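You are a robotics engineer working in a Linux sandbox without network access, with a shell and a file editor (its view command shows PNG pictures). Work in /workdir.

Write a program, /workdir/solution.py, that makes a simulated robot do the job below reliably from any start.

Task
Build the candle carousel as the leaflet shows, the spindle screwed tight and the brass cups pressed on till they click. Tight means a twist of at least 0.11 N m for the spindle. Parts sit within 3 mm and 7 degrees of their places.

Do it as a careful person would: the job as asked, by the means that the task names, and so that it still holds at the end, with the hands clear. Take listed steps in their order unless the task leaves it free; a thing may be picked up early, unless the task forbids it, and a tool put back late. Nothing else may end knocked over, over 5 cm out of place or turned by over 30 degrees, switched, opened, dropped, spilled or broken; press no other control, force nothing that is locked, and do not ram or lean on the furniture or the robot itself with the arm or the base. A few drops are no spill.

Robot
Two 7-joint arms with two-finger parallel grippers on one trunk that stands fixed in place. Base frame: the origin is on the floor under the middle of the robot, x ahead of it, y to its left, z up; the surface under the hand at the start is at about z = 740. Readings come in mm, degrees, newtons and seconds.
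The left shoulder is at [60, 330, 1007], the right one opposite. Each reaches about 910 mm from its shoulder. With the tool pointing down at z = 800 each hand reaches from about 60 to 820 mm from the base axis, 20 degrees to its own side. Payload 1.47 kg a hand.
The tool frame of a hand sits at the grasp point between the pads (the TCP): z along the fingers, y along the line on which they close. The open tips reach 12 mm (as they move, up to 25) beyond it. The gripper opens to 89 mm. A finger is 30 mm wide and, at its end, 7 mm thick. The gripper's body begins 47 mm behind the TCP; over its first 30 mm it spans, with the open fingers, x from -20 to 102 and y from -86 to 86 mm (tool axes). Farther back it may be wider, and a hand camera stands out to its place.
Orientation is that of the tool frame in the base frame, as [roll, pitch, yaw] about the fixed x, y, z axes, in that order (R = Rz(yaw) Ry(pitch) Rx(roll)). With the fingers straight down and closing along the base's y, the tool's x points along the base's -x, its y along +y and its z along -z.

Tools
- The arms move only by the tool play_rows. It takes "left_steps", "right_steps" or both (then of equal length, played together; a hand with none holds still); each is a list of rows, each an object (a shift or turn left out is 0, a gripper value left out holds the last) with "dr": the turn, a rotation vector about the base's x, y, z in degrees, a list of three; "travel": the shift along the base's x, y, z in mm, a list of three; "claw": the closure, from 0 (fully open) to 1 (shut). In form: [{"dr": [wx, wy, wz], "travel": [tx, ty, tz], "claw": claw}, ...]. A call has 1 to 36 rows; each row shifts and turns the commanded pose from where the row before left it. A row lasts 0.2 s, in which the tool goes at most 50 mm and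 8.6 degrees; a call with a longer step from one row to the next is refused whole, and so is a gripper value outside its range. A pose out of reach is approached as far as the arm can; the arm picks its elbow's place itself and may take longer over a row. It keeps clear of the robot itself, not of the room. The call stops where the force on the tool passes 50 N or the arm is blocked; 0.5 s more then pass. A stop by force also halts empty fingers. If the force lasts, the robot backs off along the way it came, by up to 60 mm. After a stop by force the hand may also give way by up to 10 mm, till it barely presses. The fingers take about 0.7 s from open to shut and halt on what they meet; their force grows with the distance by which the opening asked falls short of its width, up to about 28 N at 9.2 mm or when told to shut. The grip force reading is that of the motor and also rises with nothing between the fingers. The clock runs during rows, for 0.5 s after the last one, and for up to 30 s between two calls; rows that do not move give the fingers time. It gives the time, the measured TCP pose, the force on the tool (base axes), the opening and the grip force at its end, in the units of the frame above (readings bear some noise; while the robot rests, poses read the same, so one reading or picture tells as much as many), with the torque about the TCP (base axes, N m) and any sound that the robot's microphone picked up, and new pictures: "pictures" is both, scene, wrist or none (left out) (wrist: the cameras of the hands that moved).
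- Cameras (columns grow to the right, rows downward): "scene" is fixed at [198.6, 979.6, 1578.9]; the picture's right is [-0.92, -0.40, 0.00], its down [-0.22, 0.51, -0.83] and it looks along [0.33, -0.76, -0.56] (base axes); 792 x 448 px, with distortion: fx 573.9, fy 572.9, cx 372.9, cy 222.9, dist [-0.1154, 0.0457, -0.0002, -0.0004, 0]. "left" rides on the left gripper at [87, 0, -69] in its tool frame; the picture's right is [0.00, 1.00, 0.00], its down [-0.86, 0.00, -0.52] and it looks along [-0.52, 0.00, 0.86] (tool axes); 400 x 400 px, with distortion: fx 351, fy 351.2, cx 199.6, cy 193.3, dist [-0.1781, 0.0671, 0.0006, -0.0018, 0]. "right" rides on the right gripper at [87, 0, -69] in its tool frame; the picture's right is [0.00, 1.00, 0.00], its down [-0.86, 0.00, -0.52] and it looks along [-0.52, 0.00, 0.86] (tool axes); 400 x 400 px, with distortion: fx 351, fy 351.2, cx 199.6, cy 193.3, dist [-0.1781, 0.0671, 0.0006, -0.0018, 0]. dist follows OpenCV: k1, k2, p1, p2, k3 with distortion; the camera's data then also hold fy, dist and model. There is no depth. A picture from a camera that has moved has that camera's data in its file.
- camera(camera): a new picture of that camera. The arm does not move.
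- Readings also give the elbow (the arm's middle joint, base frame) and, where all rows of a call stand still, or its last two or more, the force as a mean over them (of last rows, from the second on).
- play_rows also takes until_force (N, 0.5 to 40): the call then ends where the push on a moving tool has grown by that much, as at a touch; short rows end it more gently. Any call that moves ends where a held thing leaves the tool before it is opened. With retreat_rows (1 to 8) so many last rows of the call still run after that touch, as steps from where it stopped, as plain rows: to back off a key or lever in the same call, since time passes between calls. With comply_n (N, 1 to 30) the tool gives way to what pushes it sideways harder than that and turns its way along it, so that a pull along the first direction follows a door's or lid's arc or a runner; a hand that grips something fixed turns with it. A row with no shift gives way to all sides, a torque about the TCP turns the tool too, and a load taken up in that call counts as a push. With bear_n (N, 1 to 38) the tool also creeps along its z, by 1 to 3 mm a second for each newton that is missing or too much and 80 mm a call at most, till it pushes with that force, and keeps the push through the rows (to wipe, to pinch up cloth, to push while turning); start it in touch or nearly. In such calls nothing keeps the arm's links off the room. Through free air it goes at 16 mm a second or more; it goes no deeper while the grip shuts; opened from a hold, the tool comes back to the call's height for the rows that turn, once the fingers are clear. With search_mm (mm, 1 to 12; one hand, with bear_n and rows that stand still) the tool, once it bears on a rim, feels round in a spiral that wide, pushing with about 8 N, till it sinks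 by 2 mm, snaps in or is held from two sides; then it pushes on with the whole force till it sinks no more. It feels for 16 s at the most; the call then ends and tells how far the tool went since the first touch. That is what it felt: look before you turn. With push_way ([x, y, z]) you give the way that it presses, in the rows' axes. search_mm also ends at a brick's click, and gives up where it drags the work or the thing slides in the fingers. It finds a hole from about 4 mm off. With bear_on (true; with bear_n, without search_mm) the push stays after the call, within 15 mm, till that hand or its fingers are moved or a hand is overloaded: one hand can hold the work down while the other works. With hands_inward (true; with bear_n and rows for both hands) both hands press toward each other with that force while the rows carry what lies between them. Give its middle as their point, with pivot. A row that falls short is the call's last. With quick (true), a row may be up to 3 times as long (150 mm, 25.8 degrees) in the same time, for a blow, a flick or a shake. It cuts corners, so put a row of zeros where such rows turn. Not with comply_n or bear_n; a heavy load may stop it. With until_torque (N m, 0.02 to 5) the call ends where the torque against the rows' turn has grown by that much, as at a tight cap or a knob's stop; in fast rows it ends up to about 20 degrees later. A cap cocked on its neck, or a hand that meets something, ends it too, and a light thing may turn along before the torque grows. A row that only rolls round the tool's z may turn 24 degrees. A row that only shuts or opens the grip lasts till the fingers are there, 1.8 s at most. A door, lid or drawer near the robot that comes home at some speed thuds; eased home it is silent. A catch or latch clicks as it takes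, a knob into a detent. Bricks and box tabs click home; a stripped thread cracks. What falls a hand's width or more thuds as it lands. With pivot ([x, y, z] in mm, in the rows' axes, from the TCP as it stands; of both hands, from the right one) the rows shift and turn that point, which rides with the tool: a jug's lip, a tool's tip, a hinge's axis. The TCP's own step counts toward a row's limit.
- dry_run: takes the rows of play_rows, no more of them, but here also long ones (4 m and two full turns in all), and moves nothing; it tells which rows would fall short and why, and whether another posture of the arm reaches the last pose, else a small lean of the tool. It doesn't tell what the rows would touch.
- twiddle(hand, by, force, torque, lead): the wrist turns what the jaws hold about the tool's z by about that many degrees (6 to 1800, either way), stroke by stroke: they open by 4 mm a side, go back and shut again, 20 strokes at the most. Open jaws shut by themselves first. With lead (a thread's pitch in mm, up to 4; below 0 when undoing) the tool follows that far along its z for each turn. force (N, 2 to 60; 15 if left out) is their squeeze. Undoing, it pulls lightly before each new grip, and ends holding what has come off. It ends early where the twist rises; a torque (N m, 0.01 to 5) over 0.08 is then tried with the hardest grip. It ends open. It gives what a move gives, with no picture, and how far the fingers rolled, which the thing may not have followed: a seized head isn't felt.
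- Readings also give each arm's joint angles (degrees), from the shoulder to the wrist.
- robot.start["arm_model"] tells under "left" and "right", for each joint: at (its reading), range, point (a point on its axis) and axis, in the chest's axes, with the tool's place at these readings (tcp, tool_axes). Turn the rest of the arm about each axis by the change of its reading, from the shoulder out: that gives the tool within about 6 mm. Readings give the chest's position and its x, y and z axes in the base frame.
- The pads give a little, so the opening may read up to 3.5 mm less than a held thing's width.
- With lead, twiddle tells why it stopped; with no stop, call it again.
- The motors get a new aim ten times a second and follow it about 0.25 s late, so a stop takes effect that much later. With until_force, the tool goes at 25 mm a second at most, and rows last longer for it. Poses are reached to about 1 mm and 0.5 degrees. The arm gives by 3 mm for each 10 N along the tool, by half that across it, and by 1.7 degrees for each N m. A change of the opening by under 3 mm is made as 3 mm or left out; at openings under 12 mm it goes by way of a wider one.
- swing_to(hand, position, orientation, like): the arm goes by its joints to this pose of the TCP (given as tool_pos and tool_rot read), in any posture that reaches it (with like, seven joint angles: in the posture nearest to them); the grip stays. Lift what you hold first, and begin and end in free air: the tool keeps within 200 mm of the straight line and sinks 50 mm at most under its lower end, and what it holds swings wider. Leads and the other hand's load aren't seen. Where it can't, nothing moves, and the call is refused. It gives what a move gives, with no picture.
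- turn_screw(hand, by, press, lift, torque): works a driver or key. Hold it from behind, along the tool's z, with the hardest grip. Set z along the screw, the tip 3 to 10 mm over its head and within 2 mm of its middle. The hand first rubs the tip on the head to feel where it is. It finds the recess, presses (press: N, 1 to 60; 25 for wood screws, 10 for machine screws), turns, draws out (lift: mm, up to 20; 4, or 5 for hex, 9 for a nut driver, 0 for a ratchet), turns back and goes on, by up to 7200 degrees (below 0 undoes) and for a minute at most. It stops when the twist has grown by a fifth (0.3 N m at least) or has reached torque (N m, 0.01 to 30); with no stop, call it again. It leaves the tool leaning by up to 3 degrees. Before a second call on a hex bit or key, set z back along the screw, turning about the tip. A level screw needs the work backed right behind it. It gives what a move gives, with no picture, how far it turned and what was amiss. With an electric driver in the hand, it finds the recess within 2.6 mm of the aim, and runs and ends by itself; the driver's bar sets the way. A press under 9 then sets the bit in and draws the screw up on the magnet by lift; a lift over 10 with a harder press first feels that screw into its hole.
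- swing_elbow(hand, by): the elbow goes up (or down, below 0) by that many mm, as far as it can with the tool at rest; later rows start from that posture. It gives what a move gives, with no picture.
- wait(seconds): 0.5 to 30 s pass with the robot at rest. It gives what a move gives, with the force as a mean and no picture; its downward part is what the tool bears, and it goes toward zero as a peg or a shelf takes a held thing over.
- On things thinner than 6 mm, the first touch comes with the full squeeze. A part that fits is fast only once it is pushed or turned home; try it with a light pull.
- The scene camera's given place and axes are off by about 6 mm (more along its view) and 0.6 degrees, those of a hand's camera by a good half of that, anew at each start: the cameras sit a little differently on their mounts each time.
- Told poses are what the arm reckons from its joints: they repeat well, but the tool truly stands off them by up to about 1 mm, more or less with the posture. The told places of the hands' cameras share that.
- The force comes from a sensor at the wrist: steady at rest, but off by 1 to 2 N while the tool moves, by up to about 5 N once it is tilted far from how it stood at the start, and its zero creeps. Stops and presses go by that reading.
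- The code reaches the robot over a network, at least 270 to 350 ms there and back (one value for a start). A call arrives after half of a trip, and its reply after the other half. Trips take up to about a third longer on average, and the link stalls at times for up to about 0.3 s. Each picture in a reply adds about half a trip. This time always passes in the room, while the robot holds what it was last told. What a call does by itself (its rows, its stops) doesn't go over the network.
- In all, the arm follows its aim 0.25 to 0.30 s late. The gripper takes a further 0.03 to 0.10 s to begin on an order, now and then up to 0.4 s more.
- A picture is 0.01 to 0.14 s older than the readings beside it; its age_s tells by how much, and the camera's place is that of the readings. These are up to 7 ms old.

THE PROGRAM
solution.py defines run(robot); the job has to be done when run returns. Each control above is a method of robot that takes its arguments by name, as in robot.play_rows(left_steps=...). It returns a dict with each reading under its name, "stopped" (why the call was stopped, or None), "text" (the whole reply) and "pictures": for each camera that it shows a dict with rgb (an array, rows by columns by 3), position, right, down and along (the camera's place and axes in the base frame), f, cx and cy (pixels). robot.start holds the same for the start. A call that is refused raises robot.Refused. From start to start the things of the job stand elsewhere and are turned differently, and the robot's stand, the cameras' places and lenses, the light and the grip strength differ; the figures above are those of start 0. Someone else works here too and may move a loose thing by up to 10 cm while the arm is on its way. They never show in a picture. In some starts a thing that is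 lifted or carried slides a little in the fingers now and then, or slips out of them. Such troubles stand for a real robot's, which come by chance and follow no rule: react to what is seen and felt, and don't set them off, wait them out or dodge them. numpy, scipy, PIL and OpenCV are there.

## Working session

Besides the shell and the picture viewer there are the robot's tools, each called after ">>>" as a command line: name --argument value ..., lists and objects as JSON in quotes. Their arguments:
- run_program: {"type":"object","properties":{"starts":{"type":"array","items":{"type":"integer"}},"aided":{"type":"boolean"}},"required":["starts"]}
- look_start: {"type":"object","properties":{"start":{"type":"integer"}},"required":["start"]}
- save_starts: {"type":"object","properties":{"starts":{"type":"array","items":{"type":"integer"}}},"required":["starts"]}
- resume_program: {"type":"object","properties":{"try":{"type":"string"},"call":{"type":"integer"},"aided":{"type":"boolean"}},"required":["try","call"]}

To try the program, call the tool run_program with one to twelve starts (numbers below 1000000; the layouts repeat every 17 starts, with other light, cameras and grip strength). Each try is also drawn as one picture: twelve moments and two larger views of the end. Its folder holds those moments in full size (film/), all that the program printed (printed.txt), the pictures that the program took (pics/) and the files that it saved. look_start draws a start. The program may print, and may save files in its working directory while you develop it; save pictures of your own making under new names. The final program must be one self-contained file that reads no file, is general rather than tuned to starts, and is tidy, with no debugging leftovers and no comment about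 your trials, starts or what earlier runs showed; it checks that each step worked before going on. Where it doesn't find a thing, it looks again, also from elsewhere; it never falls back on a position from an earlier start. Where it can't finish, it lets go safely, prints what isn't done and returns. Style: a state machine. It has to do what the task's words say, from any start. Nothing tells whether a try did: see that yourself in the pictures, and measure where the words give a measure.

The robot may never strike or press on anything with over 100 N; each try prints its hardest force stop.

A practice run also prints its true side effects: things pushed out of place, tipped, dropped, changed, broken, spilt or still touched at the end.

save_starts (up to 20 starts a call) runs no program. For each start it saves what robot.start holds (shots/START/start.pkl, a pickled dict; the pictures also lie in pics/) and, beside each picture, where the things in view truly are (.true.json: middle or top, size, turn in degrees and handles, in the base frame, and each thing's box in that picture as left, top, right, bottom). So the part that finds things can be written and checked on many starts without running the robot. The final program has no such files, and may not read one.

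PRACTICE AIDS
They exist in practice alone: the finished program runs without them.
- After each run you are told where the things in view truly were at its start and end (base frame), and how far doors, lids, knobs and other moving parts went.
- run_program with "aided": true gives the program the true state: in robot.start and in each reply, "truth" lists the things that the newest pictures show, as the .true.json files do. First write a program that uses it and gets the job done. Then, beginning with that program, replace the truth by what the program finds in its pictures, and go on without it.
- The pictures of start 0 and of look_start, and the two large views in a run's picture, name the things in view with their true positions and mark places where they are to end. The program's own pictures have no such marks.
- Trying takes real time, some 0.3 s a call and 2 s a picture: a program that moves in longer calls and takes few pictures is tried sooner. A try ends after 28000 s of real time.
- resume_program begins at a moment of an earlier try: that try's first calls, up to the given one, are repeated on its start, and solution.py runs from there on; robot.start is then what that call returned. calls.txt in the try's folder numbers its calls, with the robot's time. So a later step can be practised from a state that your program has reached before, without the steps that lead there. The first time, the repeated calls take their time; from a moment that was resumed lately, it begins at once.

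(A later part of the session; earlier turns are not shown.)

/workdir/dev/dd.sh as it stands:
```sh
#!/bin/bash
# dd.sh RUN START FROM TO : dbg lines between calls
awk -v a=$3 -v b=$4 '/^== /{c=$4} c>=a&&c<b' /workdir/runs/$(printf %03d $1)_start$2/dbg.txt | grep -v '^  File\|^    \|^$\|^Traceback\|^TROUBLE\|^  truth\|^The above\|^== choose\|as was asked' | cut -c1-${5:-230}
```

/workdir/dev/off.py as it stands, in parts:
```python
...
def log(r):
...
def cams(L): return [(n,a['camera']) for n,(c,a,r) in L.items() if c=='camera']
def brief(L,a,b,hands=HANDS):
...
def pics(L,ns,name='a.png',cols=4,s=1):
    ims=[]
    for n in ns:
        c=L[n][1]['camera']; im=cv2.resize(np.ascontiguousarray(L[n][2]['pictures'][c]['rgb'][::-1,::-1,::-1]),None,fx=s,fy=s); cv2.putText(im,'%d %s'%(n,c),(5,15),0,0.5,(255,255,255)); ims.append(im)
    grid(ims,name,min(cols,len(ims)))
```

```bash
cd /workdir/dev; cat m5b_eyes.py
```

```text
# ---------------------------------------------------------------- finding and measuring things

STEEP, SIDEWAYS, SHALLOW = (50, 62, 38, 74), (36, 26, 48), (22, 32, 12, 44)
IN_GRIP, SEATED, SNUG = (5.0, 0.3, 5.0, 0.4, 6.0, 0.8), (3.0, 3.0, 1.5, 1.5, 1.5, 3.0), (0.7, 0.7, 0.7, 1.0, 1.0, 1.0)
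PADS = EZ * 15


def like(kind, T, model):
    """A round part's pose, spun about its axis so that it comes nearest to another pose."""
    return pose(T[:3, 3], align(model[:3, 2], T[:3, 2]) @ model[:3, :3]) if kind.round else T


def between_pads(in_hand, nominal):
    """The nearest pose in the grip that differs from the nominal one only by a slide and a turn along the pads."""
    T = turned(nominal, rot_y(turn_of(in_hand[:3, :3] @ nominal[:3, :3].T)[1]), PADS)
    return shifted(T, (put(in_hand @ inv(T), PADS) - PADS) * [1, 0, 1])


def marks_of(thing):
    return thing.cloud[::len(thing.kind.cloud) // 12]


def away_from(views, degrees=55):
    """Prices lines of sight by how near they are to those of earlier pictures."""
    return lambda sight: sum(0.02 * max(0, degrees - angle(sight, view.pose[:3, 2])) ** 2 for view in views)


class Eyes:
    """Takes pictures from chosen places and keeps the cell's things up to date."""

    def __init__(self, cell):
        self.cell = cell

    def look_at(self, hand, marks, ranges, elevations, wish=None, ignore=(), opening=89):
        """A list with a picture of the marks, or an empty one. With no hand named, the handier free one looks alone."""
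        cell = self.cell
        hands = [h for h in HANDS if hand in (h, None) and not cell.load(h)]
        trials = [view_trials(cell, h, marks, ranges, elevations, wish, ignore, not hand) for h in hands]
        failed = []
        for stance in itertools.islice(best_first(itertools.chain(*trials)), 60):
            unlike = all(other.hand != stance.hand or abs(other.q - stance.q)[:6].max() > 25 for other in failed)
            if len(failed) < 5 and unlike:
                with contextlib.suppress(NoWay, Refusal):
                    if not hand:
                        cell.park(OTHER[stance.hand])
                    cell.go(stance.hand, stance.q, False)
                    cell.set_opening(stance.hand, opening)
                    return [cell.look(stance.hand)]
                failed.append(stance)
        return []

    def look_round(self, marks, ranges, ignore, elevations=STEEP, count=2):
        """Pictures of the marks from several sides, by the handier hand's camera."""
        views = self.look_at(None, marks, ranges, elevations, None, ignore)
        if not views:
            raise Trouble("no camera gets a view of the place")
        for _ in range(count - 1):
            views += self.look_at(views[0].name, marks, ranges, elevations, away_from(views), ignore)
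        return views

    def find_room(self, views):
        """Find the two racks, by which the rest of the room is known."""
        solids = Room.RACKS + [CANDLE.solids[0].placed(pose(hole)) for hole in Room.HOLES]
        surface = np.r_[skin(solids[:2], 14), skin(solids[2:], 8) * ([1] * 7 + [3])]
        evidence = [Evidence(view, []) for view in views]
        grid = np.mgrid[400:860:8, -150:520:8, TABLE:TABLE + 1, -6:7:4].reshape(4, -1).T
        k = weigh(evidence, surface, rot_z(grid[:, 3]), grid[:, :3])[0].argmax()
        body = Body(solids, pose(grid[k, :3], rot_z(grid[k, 3])), LEVEL)
        fit([body], views)
        dbg("room", body.pose[:3, 3], heading(body.pose[:, 0]), body.support, body.count)
        if body.good(0.6, 80):
            self.cell.room = Room(body.pose)
        return body.good(0.6, 80)

    def survey(self, shift):
        """Pictures of the whole table from above; 'shift' varies the viewpoints from round to round."""
        cell, views = self.cell, []
        wall, kit = cell.room.pose[1, 3] + Room.RIGHT_WALL, cell.room.pose[1, 3] + 200
        rows = np.linspace(kit - 110, wall + 130, 4)
        for hand, ys in zip(HANDS, (rows[:2], rows[2:])):
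            cell.park(OTHER[hand])
            for x, y in zip((420, 740, 740, 420), ys[[0, 0, 1, 1]]):
                wanted = rot_z(shift) @ unit([0.4, 0, -0.9])
                views += self.look_at(hand, [x, y, TABLE], (420, 380), (66, 56, 46),
                                      lambda sight: 0.3 * angle(sight, wanted))
        for hand in HANDS:
            whites = [view.white for view in views if view.name == hand]
            if whites:
                cell.whites.setdefault(hand, np.median(whites, axis=0))
        return views

    def calibrate(self, base):
        """Find how each camera sits on its hand, from pictures of the base and of the hand's own pads."""
        cell, views, pads = self.cell, [], []
        for hand in HANDS:
            cell.park(OTHER[hand])
            own = []
            for distance, elevations in ((215, STEEP), (215, STEEP), (300, STEEP), (230, (36, 48)), (215, STEEP)):
                ranges = distance, distance + 40
                for view in self.look_at(hand, base.spot, ranges, elevations, away_from(own, 65), [base], 45):
                    own.append(view)
                    pads.append(Body(hand_solids(cell.opening(hand)), cell.tool(hand), FIXED, only=view))
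            views += own
        self.track_base(base, views)
        body = Body(BASE.solids, base.pose, LEVEL)
        for view in views:
            view.doubt = 0.6
        for _ in range(2):
            fit([body] + pads, views, cell.shapes([base]), (14, 10, 6, 3, 2), mounts=cell.mounts)
        dbg("calibrated", body.support, body.count, [p.support for p in pads], [(m[:3, 3], turn_of(m[:3, :3])) for m in cell.mounts.values()])
        if not body.good(0.6, 200):
            cell.mounts = {hand: np.eye(4) for hand in HANDS}
            raise Trouble("the pictures of the base don't agree")
        base.pose, cell.doubt = body.pose, 1.0

    def refit(self, thing, views, evidence, datum=None):
        """Fit a loose thing where it is believed to be."""
        spread = LEVEL if thing.kind is BASE else LOOSE
        return fit_loose(thing.kind, thing.pose, evidence, views, self.cell.shapes([thing]), spread, datum)

    def track_base(self, base, views, datum=None):
        """Follow the base, with all that is on it, to where the pictures show it."""
        cell = self.cell
        carousel = [thing for thing in cell.things if thing.host or thing is base]
        evidence = [Evidence(view, cell.shapes([base])) for view in views]
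        body = self.refit(base, views, evidence, datum)
        if not body.good(0.6, 90) and (not body.good(0.5, 30) or body.match < 0.3):
            screens = cell.shapes(carousel)
            body = search(BASE, [Evidence(view, screens) for view in views], screens, base.spot, 140)
        if not body:
            return False
        base.pose = like(BASE, body.pose, base.pose)
        cell.update_poses()
        return self.spin_base(base, views)

    def spin_base(self, base, views):
        brass = [thing for thing in self.cell.things if thing.host and thing.kind.key == GOLD]
        ring = np.array([(0, 0, 3), (1, 0, 3), (-1, 0, 3), (0, 1, 3), (0, -1, 3)])
        marks = [put(inv(base.pose) @ thing.pose, ring * [9, 9, 0] + thing.kind.anchor) for thing in brass]
        marks = np.concatenate([stud + ring for stud in STUDS] + marks)
        T = spun_to_marks(views, self.cell.shapes(brass + [base]), base.pose, marks, 175, colour_cue(GOLD))
        if T is not None:
            base.pose = T
            self.cell.update_poses()
        return T is not None

    def spin_hub(self, hub, views):
        """Read the hub's turn from its blades, and then from its empty slots."""
        cell = self.cell
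        vanes = [thing for thing in cell.things if thing.host is hub]
        if vanes:
            marks = np.concatenate([put(vane.offset, [(x, 0, 12.9) for x in (50, 62, 74, 86)]) for vane in vanes])
            T = spun_to_marks(views, cell.shapes(vanes + [hub]), hub.pose, marks, 175, colour_cue(RED))
            if T is None:
                return False
            self.reseat(hub, T)
        empty = [slot for slot in SLOTS if all(apart(slot, vane.offset)[1] > 30 for vane in vanes)]
        if not empty:
            return True
        mouth = [(x, 0, SLOT_DEPTH - TAB - 1.2) for x in (2, 6, 10, 14, 18)]
        marks = np.concatenate([put(slot, mouth) for slot in empty])
        screens = cell.shapes([hub]) + [(HUB.solids[1:2], hub.pose)]
        T = spun_to_marks(views, screens, hub.pose, marks, 8 if vanes else 31, slot_cue)
        if T is not None:
            self.reseat(hub, T)
        return T is not None or bool(vanes)

    def reseat(self, thing, T):
        """Take a measured pose as that of the base or of a part mounted on it."""
        if thing.host:
            thing.offset = inv(thing.host.pose) @ T
        thing.pose = T
        self.cell.update_poses()

    def take_stock(self, views, near, radius):
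        """Check the loose things round a place and look for others there. Returns those that were seen well."""
        cell, seen = self.cell, []
        for base in cell.all_of(BASE):
            if any(view.within(view.pixels(base.spot), 30) for view in views):
                self.track_base(base, views)
                seen.append(base)
        loose = [thing for thing in cell.things if thing.loose and thing.kind is not BASE]
        evidence = [Evidence(view, cell.shapes(loose)) for view in views]
        for thing in loose:
            showing = [e for e in evidence if e.view.within(e.view.pixels(thing.spot), 10)]
            if not showing or norm(thing.spot[:2] - near[:2]) > radius:
                continue
            body = self.refit(thing, [e.view for e in showing], showing)
            dbg("  refit", thing.kind.name, thing.spot, body.support, body.count, body.match, body.in_sight)
            if body.good(0.65) and body.match > 0.45 and (not thing.kind.stands or body.pose[2, 2] > 0.999):
                thing.pose = body.pose
                seen.append(thing)
            elif body.in_sight > 150:
                cell.things.remove(thing)
        for item in evidence:
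            item.explain([(thing.kind.solids, thing.pose) for thing in cell.things if thing.loose])
        for kind in KIT:
            seen += self.discover(kind, evidence, near, radius, seen)
        return seen

    def discover(self, kind, evidence, near, radius, seen):
        """New things of a kind where the pictures show colours that nothing known explains."""
        cell, found, tried = self.cell, [], []
        for _ in range(KIT[kind] + 5):
            spare = [t for t in cell.all_of(kind) if t.loose and t not in seen + found and kind is not BASE]
            if len(cell.all_of(kind)) - len(spare) >= KIT[kind]:
                break
            spots = np.concatenate([item.seeds(kind.key, TABLE + 15, 4) for item in evidence])
            spots = spots[(norm(spots[:, :2] - near[:2]) < radius) & (cell.room.gap(spots) > 0) & (spots[:, 0] > 190)]
            for core in tried:
                spots = spots[norm(spots - core) > max(25, 0.5 * kind.reach)]
            crowd = cKDTree(spots).query_ball_point(spots, 20, return_length=True) if len(spots) else np.zeros(1)
            if crowd.max() < 8:
                break
            core = spots[crowd.argmax()]
            showing = [e for e in evidence if e.view.within(e.view.pixels(core), 6)]
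            body = search(kind, showing, cell.shapes(), core, 25 + 0.7 * kind.reach)
            if kind is not BASE and (not body or not body.good(0.8)):
                wider = search(kind, showing, cell.shapes(), core, 25 + 0.7 * kind.reach, thorough=True)
                body = max(filter(None, (body, wider)), key=lambda b: b.support + b.match, default=None)
            dbg("  search", kind.name, core, crowd.max(), body and (put(body.pose, kind.anchor), body.support, body.count, body.match))
            if not body or body.support + body.match < 1.1:
                tried.append(core)
                continue
            if len(cell.all_of(kind)) >= KIT[kind]:
                cell.things.remove(min(spare, key=lambda thing: norm(thing.spot - core)))
            found.append(Thing(kind, body.pose))
            cell.things.append(found[-1])
            for item in evidence:
                item.explain([(kind.solids, body.pose)])
        return found

    def discover_aloft(self, kind, base, views):
        """A new thing of a kind that lies somewhere on the carousel, or None."""
        cell = self.cell
        for hub in cell.all_of(HUB):
            if hub.host:
                self.spin_hub(hub, views)
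        body = search_aloft(kind, [Evidence(view, cell.shapes()) for view in views], cell.shapes(), base.spot)
        dbg("  aloft", kind.name, body and (put(body.pose, kind.anchor), body.support, body.count, body.match))
        if not body or body.support + body.match < 1.1:
            return None
        cell.things.append(Thing(kind, body.pose))
        return cell.things[-1]

    def held_body(self, thing, views, datum):
        """Fit a held part, allowing for a slide or turn between the pads."""
        cell, kind, tool = self.cell, thing.kind, self.cell.tool(thing.hand)
        screens = cell.shapes([thing])
        evidence = [Evidence(view, screens) for view in views]

        def fitted(T):
            body = Body(kind.solids, T, IN_GRIP, tool[:3, :3], put(inv(T) @ tool, PADS))
            fit([body], views, screens, datum=datum)
            return body.rate(kind, evidence) * body.support, body

        in_hand = between_pads(thing.in_hand, thing.grasp.in_hand)
        merit, body = fitted(tool @ in_hand)
        if not body.good(0.7) or body.match < 0.5:
            slides = np.mgrid[-24:25:3, -24:25:3, -90:91:5].reshape(3, -1).T
            rotations = rot_y(slides[:, 2])
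            positions = put(tool, rotations @ (in_hand[:3, 3] - PADS) + PADS + slides[:, :2] @ [EX, EZ])
            rotations = tool[:3, :3] @ rotations @ in_hand[:3, :3]
            score = weigh(evidence, kind.skin, rotations, positions)[0] - norm(slides * [2, 2, 1])
            for _ in range(4):
                k = score.argmax()
                score[norm((slides - slides[k]) * [2, 2, 1]) < 16] = -np.inf
                worth, other = fitted(pose(positions[k], rotations[k]))
                if worth > 1.15 * max(merit, 0) + 30 and other.good(0.5):
                    merit, body = worth, other
        dbg("  held", kind.name, body.support, body.count, body.match, (inv(tool) @ body.pose)[:3, 3] - thing.in_hand[:3, 3], apart(body.pose, thing.pose))
        if not body.good(0.4, 12):
            raise Trouble(f"the {kind.name} doesn't show in the {thing.hand} hand")
        return body

    def fit_with_host(self, body, thing, host, views, datum=None):
        """Fit a part and its host in the same pictures, and take over the host's pose. False if it doesn't show.

        The base and the cups on it count as one body.
        """
        cell, base = self.cell, self.cell.all_of(BASE)[0]
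        group = [base] + [cup for cup in cell.all_of(CUP) if cup.host] if host.kind in (BASE, CUP) else [host]
        host = group[0]
        solids = [solid.placed(inv(host.pose) @ member.pose) for member in group for solid in member.kind.solids]
        target = Body(solids, host.pose, SEATED if host.kind is HUB else LEVEL)
        fit([body, target], views, cell.shapes([thing] + group), (12, 8, 4, 2), datum)
        dbg("  host", host.kind.name, target.support, target.count, target.pose[:3, 3] - host.pose[:3, 3], apart(target.pose, host.pose), [v.drift for v in views])
        if not target.good(0.4, 20):
            return False
        T = target.pose if host.kind is BASE else like(host.kind, target.pose, host.pose)
        self.reseat(base, shifted(base.pose, T[:3, 3] - host.pose[:3, 3]))
        self.reseat(host, T)
        return True

    def measure_held(self, thing, views, datum, host=None):
        """Measure a held part in the grip, and in the same pictures the host that it is to go on."""
        cell = self.cell
        body = self.held_body(thing, views, datum)
        if host and host.kind is not HUB:
            self.track_base(cell.all_of(BASE)[0], views, datum)
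        if host and not self.fit_with_host(body, thing, host, views, datum):
            return False
        thing.in_hand = inv(cell.tool(thing.hand)) @ like(thing.kind, body.pose, thing.pose)
        cell.update_poses()
        return not host or host.kind is not HUB or self.spin_hub(host, views)

    def seated_body(self, thing, views, spread):
        """Fit a mounted part; returns the body and how far (mm, degrees) it is from its seat."""
        if thing.host.kind is HUB:
            self.spin_hub(thing.host, views)
        body = Body(thing.kind.solids, thing.pose, spread)
        self.fit_with_host(body, thing, thing.host, views)
        body.rate(thing.kind, [Evidence(view, self.cell.shapes([thing])) for view in views])
        T = like(thing.kind, body.pose, thing.pose)
        off, twist = norm(put(T, thing.kind.foot) - put(thing.pose, thing.kind.foot)), apart(T, thing.pose)[1]
        dbg("  seated", thing.kind.name, body.support, body.count, body.match, body.in_sight, (inv(thing.pose) @ T)[:3, 3], turn_of((inv(thing.pose) @ T)[:3, :3]))
        return body, off, twist

    def sits(self, thing, views):
        body, off, twist = self.seated_body(thing, views, SNUG)
        return body.good(0.5) and body.match > (0.15 if body.good(0.8, 25) else 0.3) and off < 2.5 and twist < 5.5
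```

```bash
cd /workdir/dev; python3 - <<'E'
from off import *
L=log((27,116))
brief(L,655,678)
print(L[665][2]['text'][:900])
pics(L,[n for n,c in cams(L) if 652<=n<=678],'a.png',4)
E
./dd.sh 27 116 652 678 220
```

```text
655 camera right
656 swing r like [4, 27, 0, 99, -1, 50, 15] | t1380 [654, -285, 869] F [0.2, -0.2, 0.2] o 88.8 [4, 27, 1, 99, -1, 50, 15] 
657 swing r like [11, 29, -1, 94, -10, 54, -104] | t1384 [661, -248, 871] F [0.4, -0.3, 0.6] o 88.8 [8, 29, 2, 94, -12, 54, -103] 
658 camera right
659 play_ r 1x{'claw': 0.7} | t1389 [661, -248, 871] F [0.1, -0.3, 0.4] o 30.8 [9, 30, 2, 94, -12, 54, -103] 
660 swing r like [2, 32, 3, 94, 7, 52, -4] | t1392 [667, -259, 850] F [0.0, -0.5, 0.4] o 30.8 [2, 32, 3, 94, 7, 51, -4] 
661 swing r like [-5, 34, 4, 93, 26, 49, 95] | t1395 [685, -281, 842] F [-0.2, -0.1, 0.3] o 30.8 [-4, 34, 3, 93, 27, 50, 94] 
662 camera right
663 play_ r 1x{'travel': [3.0, 5.3, -18.8], 'dr': [-0.0, 0.0, -0.0]} | t1397 [688, -275, 823] F [-0.6, -0.2, 0.4] o 30.8 [-4, 37, 3, 93, 28, 48, 93] 
664 play_ r 7x{'travel': [0.5, 1.8, -4.6], 'dr': [0.0, 0.0, -0.0]} | t1399 [691, -263, 792] F [-0.1, -0.1, 0.2] o 30.8 [-2, 40, 4, 92, 28, 44, 93] 
665 play_ r 1x{'claw': 1.0} | t1400 [693, -263, 795] F [0.5, -0.2, 1.2] o 2.9 [-2, 40, 3, 92, 28, 45, 93] stopped in row 1 (right hand): the force on the to
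666 play_ r 5x{'travel': [0.0, 0.0, 5.0], 'dr': [0.0, 0.0, 0.0]} | t1402 [692, -262, 817] F [-0.1, -0.1, 0.3] o 6.0 [-2, 38, 3, 92, 27, 48, 95] 
667 play_ r 1x{'travel': [1.0, -1.0, 3.0], 'dr': [0.0, -0.2, 0.1]} | t1403 [693, -263, 819] F [-0.1, -0.1, 0.3] o 6.4 [-2, 38, 3, 92, 28, 47, 94] 
668 play_ r 3x{'travel': [-0.1, -0.0, 19.8], 'dr': [0.0, 0.0, -0.0]} | t1406 [692, -264, 878] F [-0.4, 0.0, 0.2] o 6.0 [-2, 33, 2, 90, 26, 54, 98] 
669 swing r like [-6, 32, 2, 87, 50, 70, 105] | t1408 [680, -215, 938] F [-0.5, 0.2, 0.1] o 6.0 [-6, 32, 2, 87, 50, 70, 105] 
670 swing r like [-12, 44, 7, 96, 78, 97, 114] | t1409 [598, -138, 923] F [-1.4, 0.2, 0.0] o 6.0 [-13, 44, 8, 96, 78, 96, 114] 
671 camera right
672 swing l like [23, -7, -4, 108, -17, 73, 1] | t1413 [524, 240, 1084] F [-0.4, 0.5, -0.1] o 16.0 [22, -7, -3, 108, -16, 73, 1] 
673 swing l like [64, 24, -7, 84, -33, 61, 2] | t1416 [490, -165, 1025] F [-0.6, 0.5, 0.3] o 16.0 [63, 24, -6, 84, -34, 61, 2] 
674 play_ l 1x{'claw': 0.0} | t1418 [489, -166, 1025] F [-0.7, 0.3, 0.6] o 88.8 [63, 24, -6, 84, -34, 61, 2] 
675 camera left
676 play_ r 1x{'claw': 1.0} | t1421 [598, -138, 923] F [-0.8, 0.3, 0.0] o 0.0 [-13, 44, 8, 96, 78, 97, 114] 
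677 play_ r 1x{'claw': 0.7} | t1422 [598, -138, 923] F [-1.0, 0.6, 0.3] o 30.8 [-13, 44, 8, 96, 78, 97, 114] 
678 play_ r 5x{'travel': [1.2, -10.9, -0.6], 'dr': [0.0, 0.0, 0.0]} | t1424 [604, -192, 920] F [-1.2, 0.7, 0.3] o 30.8 [-17, 47, 6, 92, 74, 102, 115] 
t: 1400.2
left_tool_pos: [326.5, 426.8, 1077.0]
left_tool_rot: [-179.9, 0.0, 20.1]
left_contact_force: [-0.8, 0.4, -0.3]
left_mean force: [-0.55, 0.27, -0.16]
left_ft_torque: [-0.07, -0.12, -0.01]
left_opening: 16.0
left_grip_force: 0.1
left_joint angles: [-19.3, -38.1, -0.4, 132.0, -0.3, 86.0, 0.5]
left_elbow: [-71.9, 284.1, 1270.0]
right_tool_pos: [693.1, -263.3, 794.7]
right_tool_rot: [177.2, 22.2, -113.1]
right_contact_force: [0.5, -0.2, 1.2]
right_mean force: [-0.73, -0.38, 1.8]
right_ft_torque: [-0.02, 0.03, 0.0]
right_opening: 2.9
right_grip_force: 0.0
right_joint angles: [-2.3, 40.4, 3.3, 91.7, 27.8, 45.1, 93.3]
right_elbow: [289.9, -335.9, 1196.0]
right joints allow a turn about the tool's z of: [90.0, -310.0]
chest position: [-0.2, -0.1, 1007.0]
chest axes: [[1.0, 0.0, 0.0001], [0.0, 1.0, 0.0], [-0.0001, 0.0, 1.0]]
stops so far: 1, the hardest at 50 N
stopped in row 1 (right ha
== locate call 652 t 1369 real 1714 cpu 244 vane
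  refit vane [690.0 -268.2 754.5] 0.94 192 0.82 4398.4
== pick call 658 t 1384 real 1726 cpu 246 vane
pick right 204 65.0 [-3.60 40.3 5.29 92.7 26.6 43.8 94.0] [0.11 0.37 -0.92]
  before 0.91 320 0.94 (2.31 0.20)
  in [-0.12 0.11 -0.92] [-0.10 -0.10 0.20]
   call 665 play_rows stopped in row 1 (right hand): the force on the tool passed its limit at 50 N (the readings are from after the stop); the commanded pose is now the measured one ()
  shut 2.90 2.20 0.00 [0.50 -0.20 1.20]
  slide [0.00 0.00 0.00]
== bring call 667 t 1403 real 1743 cpu 249 vane
== hand_over call 667 t 1403 real 1744 cpu 249 vane
meeting 37.0 [598.3 -137.6 923.4] [-0.11 0.99 0.05] [0.41 -0.40 -0.82] [-12.1 44.3 7.03 95.9 78.5 97.3 114.0] [24.4 20.9 19.2 115.0 -25.0 11.0 80.0]
  held vane 0.03 8 -0.96 [-0.67 -4.32 4.99] (6.63 2.82)
<run_path>.Trouble: the vane doesn't show in the right hand
== recover call 675 t 1418 real 1761 cpu 252 vane
<run_path>.Trouble: the vane has slipped out of the fingers
== recover call 676 t 1421 real 1763 cpu 252 vane
```

View /workdir/view/a.png

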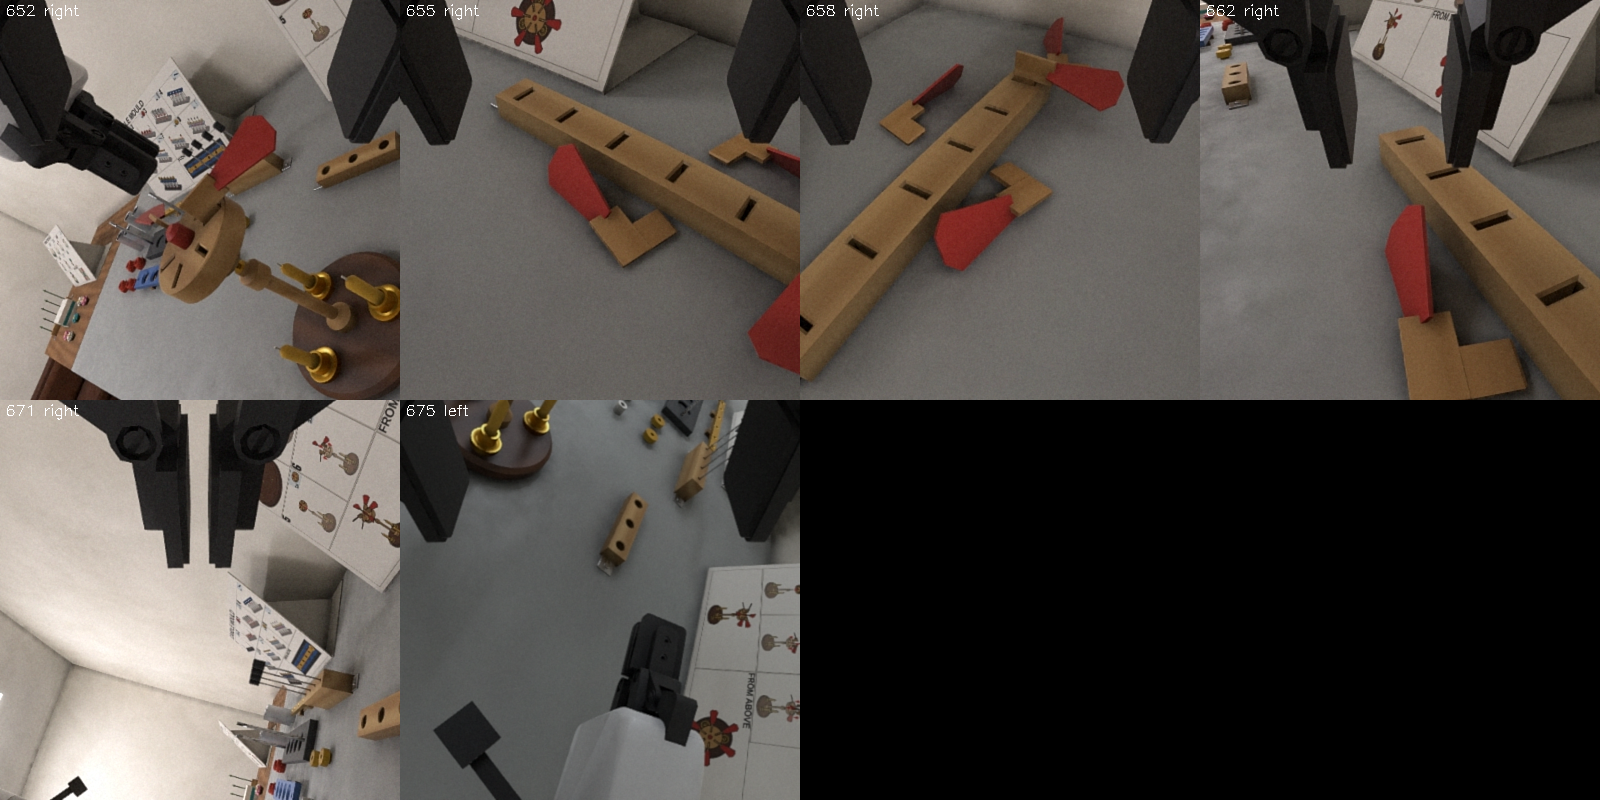

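```bash
cd /workdir/dev; python3 - <<'E'
from off import *
L=log((27,123))
ns=[n for n,c in cams(L) if 766<=n<=772 or 856<=n<=861 or 923<=n<=965 or 1045<=n<=1062]
print(ns)
pics(L,ns[:16],'a.png',4)
E
./dd.sh 27 123 929 960 200 | grep -v seated | head -40
```

```text
[766, 770, 772, 856, 859, 861, 923, 927, 929, 933, 935, 939, 941, 957, 959, 964, 1046, 1049, 1052, 1055, 1059]
== pick call 929 t 2071 real 2645 cpu 468 vane
== tug call 929 t 2071 real 2646 cpu 470 vane
<run_path>.Trouble: there is no getting at a vane as it lies
== recover call 929 t 2071 real 2662 cpu 485 vane
== inspect call 929 t 2071 real 2662 cpu 485 vane
  host base 0.81 232 [0.38 -0.07 0.26] (0.46 0.77) ([-0.38 0.28 -0.53] [-0.40 -0.11 -0.20])
  host base 0.80 231 [0.12 -0.30 0.14] (0.35 0.03) ([-0.48 0.38 -0.92] [-0.24 0.32 0.04])
  host hub 0.93 95 [-0.21 -0.98 0.15] (1.01 0.37) ([-0.40 0.57 -1.05] [0.52 0.49 -0.42])
  host hub 0.96 95 [-0.70 0.76 -0.04] (1.04 0.51) ([0.38 0.03 -0.80] [0.48 -0.53 -0.74])
  host hub 0.92 94 [1.50 0.19 0.05] (1.52 0.57) ([-1.33 -0.05 -0.80] [0.33 -0.25 -0.19])
  host base 0.81 231 [-0.70 -0.20 -0.33] (0.80 0.06) ([-0.33 0.33 -1.11] [-0.82 0.25 -0.66])
  host spindle 0.91 122 [-0.45 0.56 -0.57] (0.91 2.62) ([0.05 -0.48 -0.93] [-0.53 -0.30 -0.64])
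  host hub 0.93 94 [-0.34 -0.77 0.39] (0.93 0.90) ([0.22 0.00 -0.57] [0.62 0.03 -0.10])
== locate call 935 t 2101 real 2682 cpu 489 vane
  refit vane [567.9 -342.7 753.3] 0.51 49 0.34 2919.5
  refit vane [568.0 -342.6 753.5] 0.92 164 0.87 2664.1
== pick call 941 t 2117 real 2696 cpu 492 vane
== tug call 941 t 2117 real 2701 cpu 497 vane
tug right 13.2 14.6 [-30.3 17.5 0.00] [564.2 -315.5 780.9] [-0.04 -0.10 -0.99] [9.69 24.4 -6.43 117.8 -4.84 40.8 90.0]
  in [-0.25 1.05 -0.11] [0.10 0.50 0.50]
  pinched 2.40 [-1.00 -0.10 5.50]
  tugged [-31.2 17.8 2.94] 2.40 [0.20 0.30 0.60]
== locate call 953 t 2157 real 2740 cpu 511 vane
  refit vane [536.5 -324.6 753.4] 0.97 194 0.88 2882.3
== pick call 959 t 2166 real 2748 cpu 512 vane
pick right 28 36.7 [6.33 39.3 -0.76 93.5 -9.58 75.8 80.0] [-0.45 -0.21 -0.87]
  before 0.97 340 0.97 (1.40 0.30)
  in [0.76 -1.12 0.99] [0.00 1.00 1.40]
  shut 2.40 2.20 24.8 [0.20 1.00 1.80]
  slide [0.00 0.00 0.00]
```

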